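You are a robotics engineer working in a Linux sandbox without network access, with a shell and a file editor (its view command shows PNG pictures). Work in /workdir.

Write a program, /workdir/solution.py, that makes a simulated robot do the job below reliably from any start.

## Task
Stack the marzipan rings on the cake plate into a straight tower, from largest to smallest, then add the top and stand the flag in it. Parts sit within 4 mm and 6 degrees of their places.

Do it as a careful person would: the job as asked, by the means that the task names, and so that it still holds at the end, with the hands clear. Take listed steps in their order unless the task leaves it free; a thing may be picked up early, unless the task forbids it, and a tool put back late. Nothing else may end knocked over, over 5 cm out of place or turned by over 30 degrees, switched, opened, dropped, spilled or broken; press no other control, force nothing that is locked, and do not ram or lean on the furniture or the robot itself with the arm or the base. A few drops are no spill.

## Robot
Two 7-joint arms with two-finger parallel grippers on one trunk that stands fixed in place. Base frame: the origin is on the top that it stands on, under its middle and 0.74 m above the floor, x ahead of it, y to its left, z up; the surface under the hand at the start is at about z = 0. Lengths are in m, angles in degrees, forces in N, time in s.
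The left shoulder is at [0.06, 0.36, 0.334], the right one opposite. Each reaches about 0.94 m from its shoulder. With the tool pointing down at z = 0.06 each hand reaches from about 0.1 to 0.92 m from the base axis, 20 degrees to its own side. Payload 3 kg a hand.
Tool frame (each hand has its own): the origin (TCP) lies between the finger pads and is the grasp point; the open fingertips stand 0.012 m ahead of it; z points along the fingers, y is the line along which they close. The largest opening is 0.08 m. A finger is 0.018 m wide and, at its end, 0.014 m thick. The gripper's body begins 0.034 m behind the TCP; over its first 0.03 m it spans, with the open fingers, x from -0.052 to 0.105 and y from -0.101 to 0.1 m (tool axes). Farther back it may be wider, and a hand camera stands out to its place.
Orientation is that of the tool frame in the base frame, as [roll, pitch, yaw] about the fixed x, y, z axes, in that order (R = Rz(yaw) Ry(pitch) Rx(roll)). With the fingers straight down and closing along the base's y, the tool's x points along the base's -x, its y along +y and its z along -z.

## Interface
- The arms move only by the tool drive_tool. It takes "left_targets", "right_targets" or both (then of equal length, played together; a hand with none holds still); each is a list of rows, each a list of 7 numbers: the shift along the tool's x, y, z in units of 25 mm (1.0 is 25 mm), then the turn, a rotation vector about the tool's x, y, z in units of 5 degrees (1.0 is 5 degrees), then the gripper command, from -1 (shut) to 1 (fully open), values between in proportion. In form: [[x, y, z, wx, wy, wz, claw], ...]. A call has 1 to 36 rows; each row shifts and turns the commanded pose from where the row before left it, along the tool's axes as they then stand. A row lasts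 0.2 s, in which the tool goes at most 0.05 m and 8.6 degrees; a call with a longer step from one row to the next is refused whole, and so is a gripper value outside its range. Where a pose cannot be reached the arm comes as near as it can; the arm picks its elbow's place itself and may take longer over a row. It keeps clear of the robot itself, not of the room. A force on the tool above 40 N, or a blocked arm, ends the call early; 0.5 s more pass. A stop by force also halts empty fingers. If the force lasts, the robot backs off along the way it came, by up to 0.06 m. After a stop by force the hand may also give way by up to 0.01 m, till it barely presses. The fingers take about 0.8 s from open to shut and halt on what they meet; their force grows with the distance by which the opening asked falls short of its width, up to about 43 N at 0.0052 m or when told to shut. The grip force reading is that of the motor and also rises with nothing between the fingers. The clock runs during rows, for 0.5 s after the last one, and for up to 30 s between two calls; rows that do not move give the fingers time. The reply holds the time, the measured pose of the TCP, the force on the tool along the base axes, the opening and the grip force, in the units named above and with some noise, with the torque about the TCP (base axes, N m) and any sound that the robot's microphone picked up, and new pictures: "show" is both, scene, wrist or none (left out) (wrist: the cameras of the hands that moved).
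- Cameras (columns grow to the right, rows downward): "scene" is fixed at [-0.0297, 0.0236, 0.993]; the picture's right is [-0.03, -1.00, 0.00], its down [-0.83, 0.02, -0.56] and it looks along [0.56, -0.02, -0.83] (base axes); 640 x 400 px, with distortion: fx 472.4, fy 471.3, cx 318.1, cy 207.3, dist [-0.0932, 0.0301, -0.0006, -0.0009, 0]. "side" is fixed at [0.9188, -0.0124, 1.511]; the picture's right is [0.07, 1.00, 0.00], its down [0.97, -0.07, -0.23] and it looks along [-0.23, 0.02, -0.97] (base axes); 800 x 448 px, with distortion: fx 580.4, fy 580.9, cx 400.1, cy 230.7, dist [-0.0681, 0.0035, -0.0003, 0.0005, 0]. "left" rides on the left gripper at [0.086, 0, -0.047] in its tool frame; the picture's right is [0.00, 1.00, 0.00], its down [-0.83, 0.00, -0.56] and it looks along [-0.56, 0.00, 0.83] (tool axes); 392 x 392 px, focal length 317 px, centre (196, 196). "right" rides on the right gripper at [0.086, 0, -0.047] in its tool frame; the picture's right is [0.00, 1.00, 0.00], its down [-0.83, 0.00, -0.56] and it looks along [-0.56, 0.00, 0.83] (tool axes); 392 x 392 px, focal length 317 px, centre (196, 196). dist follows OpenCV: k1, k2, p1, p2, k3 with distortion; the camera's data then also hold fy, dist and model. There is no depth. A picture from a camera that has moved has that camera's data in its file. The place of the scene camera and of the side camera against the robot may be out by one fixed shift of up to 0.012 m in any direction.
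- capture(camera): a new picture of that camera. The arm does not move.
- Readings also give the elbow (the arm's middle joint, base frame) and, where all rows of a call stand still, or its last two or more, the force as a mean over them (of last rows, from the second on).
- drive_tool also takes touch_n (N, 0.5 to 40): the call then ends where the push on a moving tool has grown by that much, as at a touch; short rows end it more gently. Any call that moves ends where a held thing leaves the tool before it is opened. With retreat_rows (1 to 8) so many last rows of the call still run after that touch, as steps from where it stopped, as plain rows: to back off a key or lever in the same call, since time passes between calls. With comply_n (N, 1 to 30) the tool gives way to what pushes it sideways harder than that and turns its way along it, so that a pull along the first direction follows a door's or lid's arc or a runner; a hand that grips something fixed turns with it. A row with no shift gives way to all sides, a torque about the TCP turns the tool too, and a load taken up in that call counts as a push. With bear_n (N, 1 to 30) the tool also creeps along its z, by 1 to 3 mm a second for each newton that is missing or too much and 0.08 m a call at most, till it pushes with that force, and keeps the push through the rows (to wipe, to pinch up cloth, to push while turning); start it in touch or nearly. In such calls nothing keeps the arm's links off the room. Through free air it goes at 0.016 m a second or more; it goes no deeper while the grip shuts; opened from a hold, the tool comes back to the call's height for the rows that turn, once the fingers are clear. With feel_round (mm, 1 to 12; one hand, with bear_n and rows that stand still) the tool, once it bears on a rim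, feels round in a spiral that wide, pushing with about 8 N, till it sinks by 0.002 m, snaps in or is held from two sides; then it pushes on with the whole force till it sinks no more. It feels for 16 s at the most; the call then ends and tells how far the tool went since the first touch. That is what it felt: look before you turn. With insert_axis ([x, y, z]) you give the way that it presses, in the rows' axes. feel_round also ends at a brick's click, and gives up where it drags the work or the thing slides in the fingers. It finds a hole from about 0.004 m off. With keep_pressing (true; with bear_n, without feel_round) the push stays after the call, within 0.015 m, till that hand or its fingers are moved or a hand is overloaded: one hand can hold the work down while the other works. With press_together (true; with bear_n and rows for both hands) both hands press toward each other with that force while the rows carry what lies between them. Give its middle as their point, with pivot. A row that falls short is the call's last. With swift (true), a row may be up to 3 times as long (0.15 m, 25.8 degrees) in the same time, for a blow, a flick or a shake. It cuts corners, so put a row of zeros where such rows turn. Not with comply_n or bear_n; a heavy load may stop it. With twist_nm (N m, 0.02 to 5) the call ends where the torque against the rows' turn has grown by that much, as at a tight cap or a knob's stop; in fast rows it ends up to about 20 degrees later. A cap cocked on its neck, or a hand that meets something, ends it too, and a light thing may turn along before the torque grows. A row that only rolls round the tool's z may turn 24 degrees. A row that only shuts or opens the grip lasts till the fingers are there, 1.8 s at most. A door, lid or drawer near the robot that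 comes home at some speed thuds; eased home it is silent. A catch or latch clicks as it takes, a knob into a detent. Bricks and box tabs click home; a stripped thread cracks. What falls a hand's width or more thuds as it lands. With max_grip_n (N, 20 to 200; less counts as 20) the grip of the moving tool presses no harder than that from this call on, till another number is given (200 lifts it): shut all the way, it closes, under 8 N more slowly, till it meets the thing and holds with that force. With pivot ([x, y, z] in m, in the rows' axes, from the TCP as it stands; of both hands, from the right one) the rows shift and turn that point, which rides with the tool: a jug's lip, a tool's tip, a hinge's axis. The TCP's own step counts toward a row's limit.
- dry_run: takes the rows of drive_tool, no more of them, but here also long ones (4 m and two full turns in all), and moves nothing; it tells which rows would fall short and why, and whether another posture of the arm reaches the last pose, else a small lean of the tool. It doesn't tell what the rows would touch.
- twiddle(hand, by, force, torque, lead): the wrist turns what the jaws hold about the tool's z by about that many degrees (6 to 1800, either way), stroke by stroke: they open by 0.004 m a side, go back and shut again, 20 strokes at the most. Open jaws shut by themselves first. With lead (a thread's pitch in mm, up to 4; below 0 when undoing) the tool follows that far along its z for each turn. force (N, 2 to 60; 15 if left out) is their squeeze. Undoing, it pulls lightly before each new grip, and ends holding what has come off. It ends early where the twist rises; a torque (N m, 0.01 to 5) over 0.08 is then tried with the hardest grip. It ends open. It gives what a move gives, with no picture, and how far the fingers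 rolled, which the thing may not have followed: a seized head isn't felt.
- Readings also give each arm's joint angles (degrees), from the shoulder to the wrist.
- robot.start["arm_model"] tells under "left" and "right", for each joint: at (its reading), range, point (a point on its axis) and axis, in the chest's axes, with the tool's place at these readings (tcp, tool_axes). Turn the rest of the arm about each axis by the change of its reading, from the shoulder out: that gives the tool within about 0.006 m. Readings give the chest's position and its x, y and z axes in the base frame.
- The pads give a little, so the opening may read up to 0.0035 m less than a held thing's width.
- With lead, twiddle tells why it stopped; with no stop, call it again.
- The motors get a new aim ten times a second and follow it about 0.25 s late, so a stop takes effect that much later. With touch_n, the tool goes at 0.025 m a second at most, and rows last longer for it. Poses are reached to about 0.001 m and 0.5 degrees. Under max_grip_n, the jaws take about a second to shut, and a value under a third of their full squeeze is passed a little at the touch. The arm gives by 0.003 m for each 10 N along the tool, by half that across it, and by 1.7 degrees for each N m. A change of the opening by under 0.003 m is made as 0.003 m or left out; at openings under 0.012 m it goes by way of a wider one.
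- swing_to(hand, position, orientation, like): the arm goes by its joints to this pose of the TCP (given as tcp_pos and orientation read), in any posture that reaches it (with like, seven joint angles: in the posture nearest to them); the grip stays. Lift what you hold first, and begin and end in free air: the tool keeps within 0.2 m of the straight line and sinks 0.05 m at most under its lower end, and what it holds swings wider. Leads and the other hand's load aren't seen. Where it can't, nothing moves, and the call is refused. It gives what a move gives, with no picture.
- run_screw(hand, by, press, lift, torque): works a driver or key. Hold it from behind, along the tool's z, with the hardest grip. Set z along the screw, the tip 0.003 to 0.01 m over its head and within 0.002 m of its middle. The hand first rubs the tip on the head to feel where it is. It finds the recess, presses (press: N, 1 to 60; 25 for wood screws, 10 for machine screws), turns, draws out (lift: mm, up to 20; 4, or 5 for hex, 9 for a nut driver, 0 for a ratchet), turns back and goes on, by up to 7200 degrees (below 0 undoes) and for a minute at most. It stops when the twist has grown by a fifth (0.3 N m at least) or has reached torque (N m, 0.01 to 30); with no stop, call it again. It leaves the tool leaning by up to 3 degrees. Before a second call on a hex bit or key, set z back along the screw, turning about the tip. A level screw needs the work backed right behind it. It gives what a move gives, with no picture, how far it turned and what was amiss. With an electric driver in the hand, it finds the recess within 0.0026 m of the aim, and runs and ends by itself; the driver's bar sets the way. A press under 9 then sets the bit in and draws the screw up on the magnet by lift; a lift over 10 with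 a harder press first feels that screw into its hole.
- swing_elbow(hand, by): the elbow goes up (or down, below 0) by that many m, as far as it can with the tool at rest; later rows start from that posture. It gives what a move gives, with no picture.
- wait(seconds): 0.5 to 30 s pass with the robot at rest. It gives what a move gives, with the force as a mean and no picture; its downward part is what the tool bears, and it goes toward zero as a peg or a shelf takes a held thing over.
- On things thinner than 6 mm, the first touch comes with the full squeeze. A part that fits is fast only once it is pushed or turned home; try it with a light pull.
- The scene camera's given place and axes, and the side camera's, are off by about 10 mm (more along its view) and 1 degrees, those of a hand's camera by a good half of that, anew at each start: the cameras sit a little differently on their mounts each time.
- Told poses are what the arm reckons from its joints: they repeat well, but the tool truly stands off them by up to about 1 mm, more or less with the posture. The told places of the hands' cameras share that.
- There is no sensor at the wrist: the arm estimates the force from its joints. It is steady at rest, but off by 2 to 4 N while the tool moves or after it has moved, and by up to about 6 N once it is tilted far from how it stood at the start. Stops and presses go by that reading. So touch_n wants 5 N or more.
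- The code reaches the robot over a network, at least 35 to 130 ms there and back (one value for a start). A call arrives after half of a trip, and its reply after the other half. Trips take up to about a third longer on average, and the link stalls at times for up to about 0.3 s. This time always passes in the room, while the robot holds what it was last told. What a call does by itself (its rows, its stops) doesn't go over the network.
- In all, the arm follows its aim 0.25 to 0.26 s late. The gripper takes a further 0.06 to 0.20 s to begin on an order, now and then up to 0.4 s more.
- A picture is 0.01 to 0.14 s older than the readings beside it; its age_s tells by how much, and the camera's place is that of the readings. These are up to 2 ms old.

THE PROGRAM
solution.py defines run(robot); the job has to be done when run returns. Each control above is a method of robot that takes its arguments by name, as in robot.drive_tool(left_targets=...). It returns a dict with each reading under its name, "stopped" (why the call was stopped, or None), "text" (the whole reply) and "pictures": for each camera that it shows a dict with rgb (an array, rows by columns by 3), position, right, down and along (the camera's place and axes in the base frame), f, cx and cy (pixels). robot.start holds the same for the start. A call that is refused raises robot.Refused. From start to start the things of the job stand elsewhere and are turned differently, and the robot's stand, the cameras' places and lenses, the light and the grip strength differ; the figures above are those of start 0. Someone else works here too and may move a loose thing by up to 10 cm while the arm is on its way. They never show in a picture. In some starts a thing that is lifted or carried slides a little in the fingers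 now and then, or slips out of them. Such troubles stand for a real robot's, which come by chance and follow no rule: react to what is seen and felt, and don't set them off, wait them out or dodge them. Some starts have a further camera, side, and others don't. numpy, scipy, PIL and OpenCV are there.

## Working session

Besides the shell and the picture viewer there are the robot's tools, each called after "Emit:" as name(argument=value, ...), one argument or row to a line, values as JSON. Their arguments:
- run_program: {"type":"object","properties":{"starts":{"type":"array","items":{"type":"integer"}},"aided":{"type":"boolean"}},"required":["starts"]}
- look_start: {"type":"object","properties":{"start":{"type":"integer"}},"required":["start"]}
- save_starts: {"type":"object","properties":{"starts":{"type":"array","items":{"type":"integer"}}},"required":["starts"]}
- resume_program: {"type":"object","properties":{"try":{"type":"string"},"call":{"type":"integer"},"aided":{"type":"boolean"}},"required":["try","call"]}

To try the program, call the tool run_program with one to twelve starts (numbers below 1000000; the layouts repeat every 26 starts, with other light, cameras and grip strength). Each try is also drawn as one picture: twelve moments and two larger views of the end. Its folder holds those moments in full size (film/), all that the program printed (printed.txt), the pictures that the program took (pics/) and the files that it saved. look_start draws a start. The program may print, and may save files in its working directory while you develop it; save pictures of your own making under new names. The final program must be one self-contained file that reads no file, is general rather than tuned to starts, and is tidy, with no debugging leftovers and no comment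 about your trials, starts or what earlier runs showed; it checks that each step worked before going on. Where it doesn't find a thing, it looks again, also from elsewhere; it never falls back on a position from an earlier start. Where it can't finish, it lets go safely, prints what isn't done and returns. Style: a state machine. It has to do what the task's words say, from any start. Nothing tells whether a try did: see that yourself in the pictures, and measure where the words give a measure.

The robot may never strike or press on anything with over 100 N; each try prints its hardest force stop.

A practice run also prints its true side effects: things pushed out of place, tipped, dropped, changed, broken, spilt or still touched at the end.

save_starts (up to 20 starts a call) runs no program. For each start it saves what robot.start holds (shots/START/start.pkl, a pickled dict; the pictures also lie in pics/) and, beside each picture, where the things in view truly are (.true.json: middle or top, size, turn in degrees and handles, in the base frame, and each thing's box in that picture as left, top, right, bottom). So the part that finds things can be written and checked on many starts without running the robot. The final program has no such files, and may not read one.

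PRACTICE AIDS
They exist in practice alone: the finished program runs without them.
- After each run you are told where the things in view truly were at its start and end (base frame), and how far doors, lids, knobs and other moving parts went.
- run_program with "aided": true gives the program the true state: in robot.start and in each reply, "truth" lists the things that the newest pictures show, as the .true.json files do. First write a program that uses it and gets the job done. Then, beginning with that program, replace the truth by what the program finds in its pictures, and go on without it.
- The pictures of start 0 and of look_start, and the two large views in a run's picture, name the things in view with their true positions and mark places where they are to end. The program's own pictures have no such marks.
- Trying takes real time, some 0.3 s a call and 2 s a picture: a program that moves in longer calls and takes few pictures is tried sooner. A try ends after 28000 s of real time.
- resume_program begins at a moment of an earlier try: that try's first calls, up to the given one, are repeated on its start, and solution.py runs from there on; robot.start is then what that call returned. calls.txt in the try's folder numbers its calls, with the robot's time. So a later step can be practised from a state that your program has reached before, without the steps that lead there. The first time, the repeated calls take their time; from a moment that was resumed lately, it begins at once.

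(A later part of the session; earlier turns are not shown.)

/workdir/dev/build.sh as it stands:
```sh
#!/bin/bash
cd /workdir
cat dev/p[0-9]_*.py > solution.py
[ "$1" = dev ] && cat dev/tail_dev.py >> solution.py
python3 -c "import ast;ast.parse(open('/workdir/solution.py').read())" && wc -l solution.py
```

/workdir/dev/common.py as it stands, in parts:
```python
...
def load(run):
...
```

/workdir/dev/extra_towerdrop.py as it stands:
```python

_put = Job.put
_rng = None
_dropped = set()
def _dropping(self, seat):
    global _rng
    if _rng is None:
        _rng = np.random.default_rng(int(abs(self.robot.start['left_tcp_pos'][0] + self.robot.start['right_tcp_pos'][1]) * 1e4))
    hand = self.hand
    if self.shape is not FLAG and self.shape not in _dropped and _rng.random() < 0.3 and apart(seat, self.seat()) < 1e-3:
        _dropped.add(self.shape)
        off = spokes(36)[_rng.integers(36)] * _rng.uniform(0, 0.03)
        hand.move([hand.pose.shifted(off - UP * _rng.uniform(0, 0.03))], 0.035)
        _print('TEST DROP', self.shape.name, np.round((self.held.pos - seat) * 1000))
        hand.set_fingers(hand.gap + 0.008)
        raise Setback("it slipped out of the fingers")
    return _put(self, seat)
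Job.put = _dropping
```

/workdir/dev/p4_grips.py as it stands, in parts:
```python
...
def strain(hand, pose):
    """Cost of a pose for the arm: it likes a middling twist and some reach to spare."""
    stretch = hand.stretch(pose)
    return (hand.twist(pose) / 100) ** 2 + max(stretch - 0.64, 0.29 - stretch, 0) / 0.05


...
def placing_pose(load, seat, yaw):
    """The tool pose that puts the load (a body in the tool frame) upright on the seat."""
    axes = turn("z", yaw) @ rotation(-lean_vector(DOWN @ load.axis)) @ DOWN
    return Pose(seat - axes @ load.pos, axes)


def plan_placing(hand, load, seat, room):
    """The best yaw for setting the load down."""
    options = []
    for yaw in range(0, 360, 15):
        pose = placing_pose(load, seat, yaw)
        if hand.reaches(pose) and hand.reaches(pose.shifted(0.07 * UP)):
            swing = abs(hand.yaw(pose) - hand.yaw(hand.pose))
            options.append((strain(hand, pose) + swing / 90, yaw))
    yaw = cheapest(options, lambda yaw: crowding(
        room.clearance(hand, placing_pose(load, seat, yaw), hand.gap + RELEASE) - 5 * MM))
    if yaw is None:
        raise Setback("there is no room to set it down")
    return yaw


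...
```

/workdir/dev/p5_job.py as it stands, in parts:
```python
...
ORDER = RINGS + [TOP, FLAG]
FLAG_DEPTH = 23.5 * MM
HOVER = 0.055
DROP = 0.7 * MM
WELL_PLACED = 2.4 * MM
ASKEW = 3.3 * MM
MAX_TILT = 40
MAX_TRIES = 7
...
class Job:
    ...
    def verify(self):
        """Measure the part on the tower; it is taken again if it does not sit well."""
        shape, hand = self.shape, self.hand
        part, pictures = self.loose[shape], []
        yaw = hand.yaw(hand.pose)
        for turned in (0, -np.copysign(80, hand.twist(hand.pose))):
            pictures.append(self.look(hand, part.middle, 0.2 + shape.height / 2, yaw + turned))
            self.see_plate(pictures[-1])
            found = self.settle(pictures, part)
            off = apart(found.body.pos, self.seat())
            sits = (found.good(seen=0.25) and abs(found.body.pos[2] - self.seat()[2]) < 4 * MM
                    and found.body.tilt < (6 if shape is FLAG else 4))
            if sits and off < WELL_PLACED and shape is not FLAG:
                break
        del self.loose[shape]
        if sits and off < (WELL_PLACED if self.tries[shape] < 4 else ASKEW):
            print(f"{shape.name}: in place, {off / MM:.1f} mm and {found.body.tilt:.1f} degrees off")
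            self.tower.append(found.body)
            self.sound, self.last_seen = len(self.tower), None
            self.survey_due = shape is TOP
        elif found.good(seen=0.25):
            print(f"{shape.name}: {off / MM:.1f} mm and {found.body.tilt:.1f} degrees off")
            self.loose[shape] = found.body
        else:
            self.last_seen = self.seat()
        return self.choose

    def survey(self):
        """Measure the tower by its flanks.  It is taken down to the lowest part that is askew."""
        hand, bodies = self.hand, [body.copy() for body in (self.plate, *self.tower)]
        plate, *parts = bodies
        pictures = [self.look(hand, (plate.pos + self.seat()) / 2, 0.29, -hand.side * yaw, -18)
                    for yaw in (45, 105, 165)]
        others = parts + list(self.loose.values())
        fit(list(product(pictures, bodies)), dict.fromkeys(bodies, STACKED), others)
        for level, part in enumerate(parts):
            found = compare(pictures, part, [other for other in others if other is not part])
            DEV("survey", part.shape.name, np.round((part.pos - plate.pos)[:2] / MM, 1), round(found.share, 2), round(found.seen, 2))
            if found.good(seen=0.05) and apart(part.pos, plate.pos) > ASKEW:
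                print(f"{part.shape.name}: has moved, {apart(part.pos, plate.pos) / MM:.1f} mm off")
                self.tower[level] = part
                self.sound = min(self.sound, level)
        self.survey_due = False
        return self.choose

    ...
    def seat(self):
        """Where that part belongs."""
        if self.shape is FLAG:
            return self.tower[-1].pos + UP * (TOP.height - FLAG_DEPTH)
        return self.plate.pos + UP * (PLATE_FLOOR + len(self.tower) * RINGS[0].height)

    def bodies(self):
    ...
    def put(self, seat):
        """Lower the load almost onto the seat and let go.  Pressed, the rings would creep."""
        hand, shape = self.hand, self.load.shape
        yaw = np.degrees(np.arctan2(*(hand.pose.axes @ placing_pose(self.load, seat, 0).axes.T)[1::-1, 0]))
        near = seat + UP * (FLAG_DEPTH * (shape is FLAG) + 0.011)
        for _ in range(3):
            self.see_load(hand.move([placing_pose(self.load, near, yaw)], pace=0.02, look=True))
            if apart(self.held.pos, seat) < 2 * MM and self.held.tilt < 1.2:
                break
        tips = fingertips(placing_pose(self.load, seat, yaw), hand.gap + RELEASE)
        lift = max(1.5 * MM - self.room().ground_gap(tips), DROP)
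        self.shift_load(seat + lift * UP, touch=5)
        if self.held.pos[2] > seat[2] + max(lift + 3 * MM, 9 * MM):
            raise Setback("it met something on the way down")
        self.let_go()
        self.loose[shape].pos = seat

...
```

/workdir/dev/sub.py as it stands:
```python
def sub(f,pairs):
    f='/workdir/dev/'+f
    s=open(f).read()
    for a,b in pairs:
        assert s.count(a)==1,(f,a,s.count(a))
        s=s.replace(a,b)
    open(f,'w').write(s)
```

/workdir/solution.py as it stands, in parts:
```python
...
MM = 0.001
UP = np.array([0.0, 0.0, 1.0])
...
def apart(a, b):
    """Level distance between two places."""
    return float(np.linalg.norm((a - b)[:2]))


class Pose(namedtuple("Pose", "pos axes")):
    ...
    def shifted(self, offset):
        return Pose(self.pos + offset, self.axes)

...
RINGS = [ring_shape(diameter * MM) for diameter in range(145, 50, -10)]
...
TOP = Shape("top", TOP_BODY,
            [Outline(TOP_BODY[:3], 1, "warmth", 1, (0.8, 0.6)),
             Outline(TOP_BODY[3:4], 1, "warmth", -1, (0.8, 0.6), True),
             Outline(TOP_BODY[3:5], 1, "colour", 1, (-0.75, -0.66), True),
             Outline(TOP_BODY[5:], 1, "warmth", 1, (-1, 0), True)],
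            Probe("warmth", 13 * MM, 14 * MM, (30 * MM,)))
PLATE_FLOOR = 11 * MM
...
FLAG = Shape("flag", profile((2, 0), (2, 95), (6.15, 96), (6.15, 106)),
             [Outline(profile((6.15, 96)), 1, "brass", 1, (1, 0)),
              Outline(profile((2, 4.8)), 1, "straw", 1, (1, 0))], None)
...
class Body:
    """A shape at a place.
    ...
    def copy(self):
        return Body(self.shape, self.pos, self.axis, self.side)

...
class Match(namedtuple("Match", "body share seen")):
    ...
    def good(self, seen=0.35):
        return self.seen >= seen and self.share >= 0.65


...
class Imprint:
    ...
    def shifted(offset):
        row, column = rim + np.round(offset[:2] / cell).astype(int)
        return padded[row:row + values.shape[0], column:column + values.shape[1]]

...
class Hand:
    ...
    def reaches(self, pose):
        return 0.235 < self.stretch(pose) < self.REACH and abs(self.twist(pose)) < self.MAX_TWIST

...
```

```bash
cd /workdir/dev; cat > _e.py <<'E'
from sub import sub
sub('p4_grips.py',[
('''def plan_placing(hand, load, seat, room):
    """The best yaw for setting the load down."""
    options = []
    for yaw in range(0, 360, 15):
        pose = placing_pose(load, seat, yaw)
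        if hand.reaches(pose) and hand.reaches(pose.shifted(0.07 * UP)):
            swing = abs(hand.yaw(pose) - hand.yaw(hand.pose))
            options.append((strain(hand, pose) + swing / 90, yaw))
''','''def present_yaw(hand, load):
    """The yaw for setting the load down as it faces now."""
    spin = hand.pose.axes @ placing_pose(load, hand.pose.pos, 0).axes.T
    return np.degrees(np.arctan2(spin[1, 0], spin[0, 0]))


def plan_placing(hand, load, seat, room):
    """The best yaw for setting the load down.  The flag is to keep facing the same way."""
    options = []
    for yaw in present_yaw(hand, load) + np.arange(0, 360, 15):
        pose = placing_pose(load, seat, yaw)
        if hand.reaches(pose) and hand.reaches(pose.shifted(0.07 * UP)):
            swing = abs(hand.yaw(pose) - hand.yaw(hand.pose))
            options.append((strain(hand, pose) + swing / (15 if load.shape is FLAG else 90), yaw))
'''),
])
sub('p5_job.py',[
("WELL_PLACED = 2.4 * MM\nASKEW = 3.3 * MM\n","WELL_PLACED = 2 * MM\nASKEW = 3.5 * MM\n"),
("FLAG_DEPTH = 23.5 * MM\n","FLAG_DEPTH = 23.5 * MM\n# The flag leans toward its cloth in the loose hole, so the top is set a little the other way.\nTOP_OFFSET = 1.3 * MM\n"),
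("""        if sits and off < (WELL_PLACED if self.tries[shape] < 4 else ASKEW):
""","""        if sits and off < WELL_PLACED * (1.5 if shape is FLAG or self.tries[shape] > 3 else 1):
"""),
("""        return self.plate.pos + UP * (PLATE_FLOOR + len(self.tower) * RINGS[0].height)
""","""        seat = self.plate.pos + UP * (PLATE_FLOOR + len(self.tower) * RINGS[0].height)
        return seat - TOP_OFFSET * self.loose[FLAG].side if self.shape is TOP else seat
"""),
("""        yaw = np.degrees(np.arctan2(*(hand.pose.axes @ placing_pose(self.load, seat, 0).axes.T)[1::-1, 0]))
""","""        yaw = present_yaw(hand, self.load)
"""),
("""        hand, bodies = self.hand, [body.copy() for body in (self.plate, *self.tower)]
""","""        hand, bodies = self.hand, [Body(b.shape, b.pos, b.axis) for b in (self.plate, *self.tower)]
"""),
("""            if found.good(seen=0.05) and apart(part.pos, plate.pos) > ASKEW:""",
 """            if found.share > 0.5 and apart(part.pos, plate.pos) > ASKEW:"""),
])
E
python3 _e.py; rm _e.py; ./build.sh dev; cat extra_towerdrop.py >> ../solution.py; cat plantest.py
```

```text
1684 solution.py
exec(open('/workdir/dev/common.py').read())
import json
class R: pass
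def truth(s):
    T={}
    for f in glob.glob(f'/workdir/shots/{s}/pics/*.true.json'):
        d=json.load(open(f)); d=d if isinstance(d,list) else d.get('things',d)
        for o in d: T[(o['name'],round(o['size'][0],3))]=o
    return list(T.values())
worst=[]
for s in range(26):
    r=R(); r.start=pickle.load(open(f'/workdir/shots/{s}/start.pkl','rb'))
    J=Job(r); TT=truth(s); T=tbodies(TT); bo=[o for o in TT if 'board' in o['name']][0]
    J.plate=T.pop(PLATE); J.plate.pos[2]=BOARD_HEIGHT; T[FLAG].pos[2]=BOARD_HEIGHT; J.holder=Body(HOLDER,T[FLAG].pos); J.board=Pose(J.holder.pos,turn('z',bo['yaw']-90)); T[FLAG].side=J.board.axes[:,1]
    for sh,b in T.items():
        if b.ttilt>3 and sh is not FLAG:
            l=J.board.local(b.pos)[:2]; d=np.concatenate([BOARD[0]-l,l-BOARD[1]]); k=d.argmax(); out=J.board.axes[:,k%2]*(1 if k>1 else -1)
            m=b.middle; b.axis=unit(UP+np.tan(np.radians(b.ttilt))*out); b.pos=m-b.axis*sh.height/2; b.pos[2]-=b.lowest
        elif sh is not FLAG: b.pos[2]=BOARD_HEIGHT if b.pos[2]>.006 else 0
    J.loose=T; line=f'{s}:'; t0=time.time()
    for h in J.hands: h.pose=h.rest
    for sh in ORDER:
        try:
            b=J.loose[sh]; g=plan_grip(b,J.hands,J.room(sh)); h=g.hand; c=J.room(sh).clearance(*g)
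            pitch=np.degrees(np.arcsin((b.frame.axes.T@g.pose.axes)[2,0])); rise=(b.frame.local(g.pose.pos)[2]-hold_for(sh).tips-.012)*1000
            v=plan_view(h,b.middle,.21,h.yaw(g.pose),0,J.room(),J.tower); n1=len(J.room().route(h,v,OPEN,None)); h.pose=v
            n2=len(J.room().route(h,g.pose.backed(APPROACH),g.opening,None))
            load=J.loose.pop(sh).carried(g.pose,TOOL); h.pose=g.pose.shifted(.035*b.axis); h.gap=hold_for(sh).width
            yaw=plan_placing(h,load,J.seat(),J.room(sh,False)); goal=placing_pose(load,J.seat()+UP*HOVER,yaw)
            w=J.room().route(h,goal,h.gap,load); h.pose=h.rest
            line+=f' | {h.name[0]}{h.twist(g.pose):.0f} c{c*1000:.0f}'+(f' p{pitch:.0f}' if abs(pitch)>1 else '')+(f' r{rise:.0f}' if rise>.5 else '')+(f' T{b.tilt:.0f}' if b.tilt>3 else '')+f' {n1}{n2}{len(w)}'
        except Setback as e: line+=f' | FAIL {sh.name} {e} {b.pos}'; J.loose.pop(sh,None)
        J.tower.append(Body(sh,J.seat()))
    print(line,f'{time.time()-t0:.1f}s')
```

Emit:
run_program(
  starts=[60,61,62,63,64,65],
  aided=true,
)

```text
start 60: the program ran to its end; ended at 426 s after 166 calls; force stops 0; side effects: none; picture: runs/024_start60/film.png
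truly, at the start (base frame, m): blue-rimmed cake plate middle [0.471, -0.012, 0.02], turned 11.0 degrees; marzipan ring middle [0.382, -0.407, 0.017], turned 88.0 degrees; marzipan ring middle [0.459, 0.213, 0.02], turned 5.0 degrees; marzipan ring middle [0.638, -0.42, 0.02], turned -135.0 degrees; marzipan ring middle [0.445, 0.382, 0.02], turned -60.0 degrees; marzipan ring middle [0.43, -0.187, 0.02], turned 91.0 degrees; marzipan ring middle [0.641, 0.339, 0.02], turned -21.0 degrees; marzipan ring middle [0.585, -0.209, 0.02], turned 91.0 degrees; marzipan ring middle [0.598, 0.226, 0.02], turned 91.0 degrees; marzipan ring middle [0.695, -0.134, 0.02], turned -174.0 degrees; marzipan ring middle [0.594, 0.145, 0.02], turned -175.0 degrees; marzipan top middle [0.665, -0.054, 0.024], turned 144.0 degrees; cake flag middle [0.651, 0.068, 0.064], turned 91.0 degrees; cake board middle [0.527, -0.005, 0.013], turned 91.0 degrees
truly, at the end (base frame, m): blue-rimmed cake plate middle [0.471, -0.012, 0.02], turned 11.0 degrees; marzipan ring middle [0.471, -0.012, 0.031], turned 87.0 degrees; marzipan ring middle [0.472, -0.013, 0.048], turned -10.0 degrees; marzipan ring middle [0.471, -0.013, 0.065], turned -136.0 degrees; marzipan ring middle [0.471, -0.012, 0.082], turned -59.0 degrees; marzipan ring middle [0.472, -0.012, 0.099], turned 90.0 degrees; marzipan ring middle [0.471, -0.012, 0.116], turned -22.0 degrees; marzipan ring middle [0.471, -0.012, 0.133], turned 92.0 degrees; marzipan ring middle [0.474, -0.023, 0.15], turned 89.0 degrees; marzipan ring middle [0.695, -0.134, 0.02], turned -174.0 degrees; marzipan ring middle [0.594, 0.145, 0.02], turned -175.0 degrees; marzipan top middle [0.665, -0.054, 0.024], turned 144.0 degrees; cake flag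 middle [0.651, 0.068, 0.064], turned 91.0 degrees
TEST DROP 115 mm ring [-11.  18.  39.]
115 mm ring: it slipped out of the fingers
TEST DROP 105 mm ring [-1. -1. 33.]
105 mm ring: it slipped out of the fingers
TEST DROP 75 mm ring [  3. -11.  38.]
75 mm ring: it slipped out of the fingers
75 mm ring: it is no longer where it was
75 mm ring: it is no longer where it was
75 mm ring: it is no longer where it was
75 mm ring: it is no longer where it was
75 mm ring: it is no longer where it was
Not done: 75 mm ring, 65 mm ring, 55 mm ring, top, flag

start 61: the program ran to its end; ended at 598 s after 193 calls; force stops 0; side effects: none; picture: runs/024_start61/film.png
truly, at the start (base frame, m): blue-rimmed cake plate middle [0.467, -0.003, 0.02], turned 90.0 degrees; marzipan ring middle [0.363, -0.366, 0.02], turned -32.0 degrees; marzipan ring middle [0.421, 0.182, 0.02], turned 90.0 degrees; marzipan ring middle [0.631, -0.408, 0.02], turned 59.0 degrees; marzipan ring middle [0.373, 0.382, 0.02], turned 44.0 degrees; marzipan ring middle [0.407, -0.173, 0.02], turned -176.0 degrees; marzipan ring middle [0.621, 0.405, 0.02], turned -53.0 degrees; marzipan ring middle [0.569, -0.207, 0.02], turned 90.0 degrees; marzipan ring middle [0.579, 0.25, 0.02], turned -142.0 degrees; marzipan ring middle [0.638, -0.127, 0.02], turned 90.0 degrees; marzipan ring middle [0.678, 0.217, 0.02], turned -1.0 degrees; marzipan top middle [0.675, -0.031, 0.024], turned -122.0 degrees; cake flag middle [0.637, 0.07, 0.064], turned 90.0 degrees; cake board middle [0.512, -0.003, 0.013], turned 90.0 degrees
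truly, at the end (base frame, m): blue-rimmed cake plate middle [0.467, -0.003, 0.02], turned 90.0 degrees; marzipan ring middle [0.467, -0.002, 0.031], turned -36.0 degrees; marzipan ring middle [0.466, -0.003, 0.048], turned 60.0 degrees; marzipan ring middle [0.467, -0.002, 0.065], turned 59.0 degrees; marzipan ring middle [0.467, -0.003, 0.082], turned 45.0 degrees; marzipan ring middle [0.467, -0.004, 0.099], turned -176.0 degrees; marzipan ring middle [0.467, -0.004, 0.116], turned -53.0 degrees; marzipan ring middle [0.467, -0.003, 0.133], turned 90.0 degrees; marzipan ring middle [0.466, -0.003, 0.15], turned -142.0 degrees; marzipan ring middle [0.459, -0.011, 0.167], turned 90.0 degrees; marzipan ring middle [0.678, 0.217, 0.02], turned -1.0 degrees; marzipan top middle [0.675, -0.031, 0.024], turned -122.0 degrees; cake flag middle [0.637, 0.07, 0.064], turned 90.0 degrees
truly, parts that move: gift tray left inner wall turns from 90 (shut) to 0 (open) degrees: -0 at the start, -0 to -0 on the way, -0 at the end; settle lid turns from 0 (shut) to 97 (open) degrees: -0 at the start, -0 to -0 on the way, -0 at the end
TEST DROP 65 mm ring [-8. -8. 47.]
65 mm ring: it slipped out of the fingers
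65 mm ring: it is no longer where it was
65 mm ring: it is no longer where it was
65 mm ring: it is no longer where it was
65 mm ring: it is no longer where it was
65 mm ring: it is no longer where it was
Not done: 65 mm ring, 55 mm ring, top, flag

start 62: the program ran to its end; ended at 736 s after 285 calls; force stops 0; side effects: none; picture: runs/024_start62/film.png
truly, at the start (base frame, m): blue-rimmed cake plate middle [0.465, -0.069, 0.02], turned 90.0 degrees; marzipan ring middle [0.367, -0.463, 0.018], turned -138.0 degrees; marzipan ring middle [0.42, 0.115, 0.02], turned 90.0 degrees; marzipan ring middle [0.622, -0.431, 0.02], turned -64.0 degrees; marzipan ring middle [0.366, 0.284, 0.02], turned 43.0 degrees; marzipan ring middle [0.41, -0.25, 0.02], turned 90.0 degrees; marzipan ring middle [0.6, 0.329, 0.02], turned -13.0 degrees; marzipan ring middle [0.565, -0.274, 0.02], turned 90.0 degrees; marzipan ring middle [0.585, 0.161, 0.02], turned 90.0 degrees; marzipan ring middle [0.675, -0.198, 0.02], turned -64.0 degrees; marzipan ring middle [0.62, 0.066, 0.02], turned 90.0 degrees; marzipan top middle [0.696, 0.003, 0.019], turned 147.0 degrees; cake flag middle [0.635, 0.002, 0.064], turned 90.0 degrees; cake board middle [0.51, -0.069, 0.013], turned 90.0 degrees
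truly, at the end (base frame, m): blue-rimmed cake plate middle [0.465, -0.069, 0.02], turned 90.0 degrees; marzipan ring middle [0.465, -0.071, 0.031], turned -138.0 degrees; marzipan ring middle [0.465, -0.07, 0.048], turned 60.0 degrees; marzipan ring middle [0.465, -0.07, 0.065], turned -64.0 degrees; marzipan ring middle [0.464, -0.07, 0.082], turned 43.0 degrees; marzipan ring middle [0.465, -0.07, 0.099], turned 90.0 degrees; marzipan ring middle [0.465, -0.069, 0.116], turned -14.0 degrees; marzipan ring middle [0.466, -0.07, 0.133], turned 90.0 degrees; marzipan ring middle [0.466, -0.07, 0.15], turned 90.0 degrees; marzipan ring middle [0.466, -0.07, 0.167], turned -67.0 degrees; marzipan ring middle [0.467, -0.074, 0.184], turned -29.0 degrees; marzipan top middle [0.465, -0.073, 0.205], turned 178.0 degrees; cake flag middle [0.465, -0.049, 0.248], turned 90.0 degrees
truly, parts that move: settle lid turns from 0 (shut) to 97 (open) degrees: -0 at the start, -0 to -0 on the way, -0 at the end; gift tray left inner wall turns from 90 (shut) to 0 (open) degrees: -0 at the start, -0 to -0 on the way, -0 at the end
125 mm ring: the two views of it disagree
TEST DROP 115 mm ring [  2. -11.  33.]
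115 mm ring: it slipped out of the fingers
TEST DROP 55 mm ring [ 18. -21.  43.]
55 mm ring: it slipped out of the fingers
55 mm ring: it has shifted too far in the fingers
TEST DROP top [-4. -3. 37.]
top: it slipped out of the fingers
55 mm ring: has moved, 3.6 mm off
The tower is complete.

start 63: the program ran to its end; ended at 519 s after 203 calls; force stops 0; side effects: none; picture: runs/024_start63/film.png
truly, at the start (base frame, m): blue-rimmed cake plate middle [0.477, 0.111, 0.02], turned 174.0 degrees; marzipan ring middle [0.386, -0.355, 0.018], turned 75.0 degrees; marzipan ring middle [0.428, 0.344, 0.02], turned 3.0 degrees; marzipan ring middle [0.593, -0.335, 0.02], turned 31.0 degrees; marzipan ring middle [0.391, 0.503, 0.017], turned -86.0 degrees; marzipan ring middle [0.449, -0.133, 0.02], turned 2.0 degrees; marzipan ring middle [0.656, 0.463, 0.02], turned -34.0 degrees; marzipan ring middle [0.568, -0.139, 0.02], turned 89.0 degrees; marzipan ring middle [0.576, 0.293, 0.02], turned 112.0 degrees; marzipan ring middle [0.688, -0.145, 0.018], turned 130.0 degrees; marzipan ring middle [0.691, 0.044, 0.018], turned 24.0 degrees; marzipan top middle [0.68, 0.318, 0.024], turned -41.0 degrees; cake flag middle [0.645, 0.135, 0.064], turned 89.0 degrees; cake board middle [0.518, 0.067, 0.013], turned 89.0 degrees; ring cake leaflet middle [0.206, 0.014, 0.133], turned 86.0 degrees
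truly, at the end (base frame, m): blue-rimmed cake plate middle [0.477, 0.111, 0.02], turned 174.0 degrees; marzipan ring middle [0.477, 0.112, 0.031], turned 70.0 degrees; marzipan ring middle [0.477, 0.111, 0.048], turned 3.0 degrees; marzipan ring middle [0.477, 0.111, 0.065], turned 32.0 degrees; marzipan ring middle [0.477, 0.112, 0.082], turned -85.0 degrees; marzipan ring middle [0.477, 0.112, 0.099], turned 0.0 degrees; marzipan ring middle [0.479, 0.111, 0.116], turned -35.0 degrees; marzipan ring middle [0.478, 0.111, 0.133], turned 90.0 degrees; marzipan ring middle [0.478, 0.112, 0.15], turned 111.0 degrees; marzipan ring middle [0.478, 0.112, 0.167], turned 133.0 degrees; marzipan ring middle [0.478, 0.111, 0.184], turned 7.0 degrees; marzipan top middle [0.477, 0.111, 0.205], turned -41.0 degrees; cake flag middle [0.479, 0.135, 0.248], turned 88.0 degrees
TEST DROP 125 mm ring [-10.  -0.  51.]
125 mm ring: it slipped out of the fingers
TEST DROP 85 mm ring [ 9. 19. 31.]
85 mm ring: it slipped out of the fingers
The tower is complete.

start 64: the program ran to its end; ended at 765 s after 275 calls; force stops 0; side effects: none; picture: runs/024_start64/film.png
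truly, at the start (base frame, m): blue-rimmed cake plate middle [0.624, 0.017, 0.02], turned 89.0 degrees; marzipan ring middle [0.516, -0.342, 0.02], turned -84.0 degrees; marzipan ring middle [0.581, 0.202, 0.02], turned 89.0 degrees; marzipan ring middle [0.757, -0.389, 0.02], turned -98.0 degrees; marzipan ring middle [0.579, 0.409, 0.02], turned 7.0 degrees; marzipan ring middle [0.657, -0.183, 0.02], turned 104.0 degrees; marzipan ring middle [0.831, 0.424, 0.018], turned -83.0 degrees; marzipan ring middle [0.796, -0.216, 0.02], turned 74.0 degrees; marzipan ring middle [0.747, 0.245, 0.02], turned 89.0 degrees; marzipan ring middle [0.793, -0.11, 0.02], turned 89.0 degrees; marzipan ring middle [0.732, 0.462, 0.015], turned -100.0 degrees; marzipan top middle [0.812, -0.031, 0.024], turned 144.0 degrees; cake flag middle [0.795, 0.086, 0.064], turned 89.0 degrees; ring cake leaflet middle [0.333, 0.067, 0.133], turned 79.0 degrees
truly, at the end (base frame, m): blue-rimmed cake plate middle [0.624, 0.017, 0.02], turned 89.0 degrees; marzipan ring middle [0.624, 0.018, 0.031], turned -84.0 degrees; marzipan ring middle [0.624, 0.017, 0.048], turned 119.0 degrees; marzipan ring middle [0.625, 0.016, 0.065], turned -113.0 degrees; marzipan ring middle [0.624, 0.017, 0.082], turned 5.0 degrees; marzipan ring middle [0.624, 0.017, 0.099], turned 99.0 degrees; marzipan ring middle [0.624, 0.017, 0.116], turned -85.0 degrees; marzipan ring middle [0.623, 0.016, 0.133], turned 72.0 degrees; marzipan ring middle [0.624, 0.017, 0.15], turned 90.0 degrees; marzipan ring middle [0.624, 0.017, 0.167], turned 90.0 degrees; marzipan ring middle [0.624, 0.017, 0.184], turned -100.0 degrees; marzipan top middle [0.626, 0.012, 0.205], turned 143.0 degrees; cake flag middle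 [0.795, 0.086, 0.064], turned 89.0 degrees
TEST DROP 135 mm ring [ 3. 12. 41.]
135 mm ring: it slipped out of the fingers
TEST DROP 125 mm ring [ 2.  0. 37.]
125 mm ring: it slipped out of the fingers
115 mm ring: it slipped out of the fingers
105 mm ring: the two views of it disagree
TEST DROP 105 mm ring [  6. -28.  48.]
105 mm ring: it slipped out of the fingers
TEST DROP 95 mm ring [ 9.  1. 30.]
95 mm ring: it slipped out of the fingers
85 mm ring: it slipped out of the fingers
TEST DROP top [ 1. -5. 35.]
top: it slipped out of the fingers
Not done: top, flag
the top was not found

start 65: the program ran to its end; ended at 677 s after 276 calls; force stops 0; side effects: none; picture: runs/024_start65/film.png
truly, at the start (base frame, m): blue-rimmed cake plate middle [0.52, 0.005, 0.02], turned 90.0 degrees; marzipan ring middle [0.48, -0.335, 0.02], turned 90.0 degrees; marzipan ring middle [0.475, 0.19, 0.02], turned 90.0 degrees; marzipan ring middle [0.693, -0.342, 0.02], turned -123.0 degrees; marzipan ring middle [0.402, 0.361, 0.02], turned 10.0 degrees; marzipan ring middle [0.465, -0.175, 0.02], turned 90.0 degrees; marzipan ring middle [0.603, 0.415, 0.02], turned 72.0 degrees; marzipan ring middle [0.62, -0.2, 0.02], turned 90.0 degrees; marzipan ring middle [0.623, 0.267, 0.02], turned -172.0 degrees; marzipan ring middle [0.725, -0.195, 0.02], turned -79.0 degrees; marzipan ring middle [0.72, 0.182, 0.02], turned -179.0 degrees; marzipan top middle [0.684, 0.001, 0.024], turned -113.0 degrees; cake flag middle [0.69, 0.076, 0.064], turned 90.0 degrees; cake board middle [0.565, 0.005, 0.013], turned 90.0 degrees
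truly, at the end (base frame, m): blue-rimmed cake plate middle [0.52, 0.005, 0.02], turned 90.0 degrees; marzipan ring middle [0.521, 0.005, 0.03], turned 90.0 degrees; marzipan ring middle [0.521, 0.004, 0.047], turned 105.0 degrees; marzipan ring middle [0.521, 0.006, 0.064], turned -125.0 degrees; marzipan ring middle [0.52, 0.005, 0.081], turned 21.0 degrees; marzipan ring middle [0.52, 0.005, 0.098], turned 89.0 degrees; marzipan ring middle [0.52, 0.005, 0.115], turned 72.0 degrees; marzipan ring middle [0.52, 0.005, 0.132], turned 90.0 degrees; marzipan ring middle [0.521, 0.005, 0.149], turned -173.0 degrees; marzipan ring middle [0.521, 0.005, 0.166], turned -83.0 degrees; marzipan ring middle [0.521, 0.004, 0.183], turned -178.0 degrees; marzipan top middle [0.52, 0.005, 0.205], turned -113.0 degrees; cake flag middle [0.521, 0.028, 0.248], turned 90.0 degrees
truly, parts that move: gift tray left inner wall turns from 90 (shut) to 0 (open) degrees: -0 at the start, -0 to -0 on the way, -0 at the end
TEST DROP 145 mm ring [ 4.  8. 42.]
145 mm ring: it slipped out of the fingers
135 mm ring: it slipped out of the fingers
135 mm ring: it slipped out of the fingers
TEST DROP 135 mm ring [-0. -3. 32.]
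135 mm ring: it slipped out of the fingers
TEST DROP 125 mm ring [-5.  6. 53.]
125 mm ring: it slipped out of the fingers
TEST DROP 115 mm ring [-22.  -4.  29.]
115 mm ring: it slipped out of the fingers
TEST DROP 95 mm ring [-4. -4. 29.]
95 mm ring: it slipped out of the fingers
TEST DROP 85 mm ring [ 7.  3. 53.]
85 mm ring: it slipped out of the fingers
The tower is complete.
```

```bash
cd /workdir; grep -B7 -A1 "slipped" runs/024_start64/dev.txt runs/024_start65/dev.txt | grep -B6 -A2 "left the tool" | cut -d/ -f3- | sed 's/ q=\[[^]]*\]//; s/ cpu=[0-9.]*//' | cut -c1-330
```

```text
dev.txt-125 mm ring: in place, 1.3 mm and 0.2 degrees off
dev.txt-   [80] t=224.6 inspect/look/travel 115 mm ring l 12 p=[0.5469, 0.4363, 0.1593] o=[-179.9, -0.2, 139.9] F=[-2.4, 0.8, -0.6] gap=0.0798 0.0 
dev.txt-   [81] t=227.8 inspect/travel 115 mm ring l 6 p=[0.6102, 0.4461, 0.0713] o=[179.9, 0.4, 140.3] F=[-1.3, 0.5, -0.7] gap=0.0376 0.0 
dev.txt-   [82] t=230.8 grasp 115 mm ring l 11 p=[0.6098, 0.4452, 0.0264] o=[179.9, 0.3, 139.8] F=[0.2, 0.1, -0.9] gap=0.0338 0.1 
dev.txt-share at grip 0.94 0.27 [-0.6 -0.   0.2]
dev.txt-   [83] t=232.8 grasp 115 mm ring l 3 p=[0.6099, 0.4452, 0.0264] o=[179.9, 0.3, 139.8] F=[0.0, -0.2, -0.9] gap=0.0171 7.9 
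dev.txt-   [85] t=234.2 grasp 115 mm ring l 5 p=[0.6094, 0.445, 0.0607] o=[179.9, 0.3, 139.7] F=[-1.3, 1.9, 0.4] gap=0.0148 0.0 stopped in row 4 (left hand): the held thing left the tool; the commanded pose is now the measured one held true [  0.2 -48.6  40.6] tilt 0 est [ -0.  -48.    6.5]
dev.txt:115 mm ring: it slipped out of the fingers
dev.txt-   [86] t=235.7 recover 115 mm ring l 5 p=[0.6091, 0.4451, 0.1001] o=[180.0, 0.3, 139.8] F=[-0.6, 0.9, -1.5] gap=0.0148 0.1 
--
dev.txt-   [171] t=451.6 inspect/look/use/travel 85 mm ring l 13 p=[0.6591, 0.4598, 0.3351] o=[180.0, 0.3, -179.9] F=[-1.6, 0.7, 0.2] gap=0.0802 0.0 
dev.txt-   [172] t=455.0 inspect/look/travel 85 mm ring r 14 p=[0.7925, -0.2511, 0.1477] o=[-180.0, -0.2, -100.6] F=[0.0, -0.3, 2.0] gap=0.0794 0.1 
dev.txt-   [173] t=457.0 inspect/travel 85 mm ring r 6 p=[0.7654, -0.2049, 0.0711] o=[-179.8, 0.1, -109.8] F=[0.1, 0.9, 1.1] gap=0.0433 0.0 
dev.txt-   [174] t=460.0 grasp 85 mm ring r 11 p=[0.7658, -0.2053, 0.0259] o=[-179.8, 0.1, -109.8] F=[-0.9, 0.1, 1.5] gap=0.0334 0.0 
dev.txt-share at grip 0.96 0.43 [-0.3  0.  -0.3]
dev.txt-   [175] t=461.8 grasp 85 mm ring r 3 p=[0.7658, -0.2053, 0.0258] o=[-179.8, 0.1, -109.8] F=[-0.5, -0.4, 1.5] gap=0.0175 11.7 
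dev.txt-   [177] t=463.6 grasp 85 mm ring r 5 p=[0.7657, -0.2052, 0.0617] o=[-179.8, 0.1, -109.8] F=[0.6, -0.3, 0.3] gap=0.0152 0.1 stopped in row 5 (right hand): the held thing left the tool; the commanded pose is now the measured one held true [  3.  -23.6  41.8] tilt 0 est [  0.  -33.    6.5]
dev.txt:85 mm ring: it slipped out of the fingers
dev.txt-   [178] t=465.4 recover 85 mm ring r 6 p=[0.7651, -0.2049, 0.1017] o=[-179.8, 0.1, -109.8] F=[0.1, -0.3, -0.3] gap=0.0152 0.0 
--
dev.txt-   [33] t=105.2 inspect/look/travel 135 mm ring l 10 p=[0.4519, 0.2319, 0.1681] o=[-180.0, -0.2, 119.9] F=[-1.4, 0.3, 1.7] gap=0.0801 0.1 
dev.txt-   [34] t=107.4 inspect/travel 135 mm ring l 6 p=[0.5261, 0.2195, 0.0712] o=[179.9, 0.1, 120.0] F=[1.2, -0.7, 0.5] gap=0.0341 0.1 
dev.txt-   [35] t=110.3 grasp 135 mm ring l 11 p=[0.5257, 0.2183, 0.027] o=[179.9, 0.1, 120.0] F=[0.6, 1.0, 0.5] gap=0.0341 0.2 
dev.txt-share at grip 0.96 0.26 [-0.2 -0.5 -0.1]
dev.txt-   [36] t=112.8 grasp 135 mm ring l 3 p=[0.5253, 0.2188, 0.0266] o=[-179.7, 0.2, 120.2] F=[0.0, 1.2, 1.2] gap=0.0167 8.2 
dev.txt-   [38] t=114.5 grasp 135 mm ring l 5 p=[0.5254, 0.2193, 0.0614] o=[-179.7, 0.2, 120.2] F=[0.9, 0.6, -0.8] gap=0.0167 8.7  held true [  0.1 -58.3   7.7] tilt 0 est [  0.  -58.    6.5]
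dev.txt-   [39] t=116.1 carry/travel 135 mm ring l 12 p=[0.5331, 0.1827, 0.095] o=[-179.7, 0.2, 123.2] F=[-0.6, 0.0, -0.1] gap=0.0154 0.0 stopped in row 5 (left hand): the held thing left the tool; the commanded pose is now the measured one held true [ 37.  -25.9  75. ] tilt 0 est [  0.  -58.    6.5]
dev.txt:135 mm ring: it slipped out of the fingers
dev.txt-   [40] t=117.7 recover 135 mm ring l 5 p=[0.5336, 0.183, 0.1346] o=[-179.7, 0.3, 123.1] F=[0.2, 0.5, -0.7] gap=0.0154 0.0 
--
dev.txt-   [45] t=136.2 inspect/look/travel 135 mm ring l 20 p=[0.467, 0.2409, 0.1672] o=[-179.9, 0.1, 120.2] F=[0.2, 0.6, 1.0] gap=0.0799 0.1 
dev.txt-   [46] t=138.3 inspect/travel 135 mm ring l 6 p=[0.5416, 0.229, 0.0715] o=[-179.9, 0.2, 120.2] F=[-0.4, 0.7, 0.7] gap=0.0337 0.0 
dev.txt-   [47] t=141.5 grasp 135 mm ring l 12 p=[0.5417, 0.2291, 0.0266] o=[179.8, 0.1, 119.9] F=[-0.3, 0.4, 0.0] gap=0.0337 0.0 
dev.txt-share at grip 0.97 0.24 [-0.  -0.3 -0.1]
dev.txt-   [48] t=143.3 grasp 135 mm ring l 3 p=[0.5417, 0.2291, 0.0265] o=[179.8, 0.1, 119.8] F=[-0.2, 0.7, 0.0] gap=0.0167 10.2 
dev.txt-   [50] t=145.0 grasp 135 mm ring l 5 p=[0.5415, 0.2291, 0.0617] o=[179.7, 0.1, 119.9] F=[-0.2, 0.7, -1.6] gap=0.0165 9.8  held true [ -0.  -58.3   7.4] tilt 0 est [  0.  -58.    6.5]
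dev.txt-   [51] t=146.2 carry/travel 135 mm ring l 12 p=[0.5423, 0.2269, 0.0918] o=[179.7, 0.1, 119.9] F=[-0.5, 0.9, 0.3] gap=0.0145 0.2 stopped in row 4 (left hand): the held thing left the tool; the commanded pose is now the measured one held true [  3.6 -48.3  71.5] tilt 0 est [  0.  -58.    6.5]
dev.txt:135 mm ring: it slipped out of the fingers
dev.txt-   [52] t=147.9 recover 135 mm ring l 6 p=[0.5419, 0.2269, 0.1319] o=[179.7, 0.1, 119.9] F=[-0.6, -0.3, 0.1] gap=0.0145 0.0 
```

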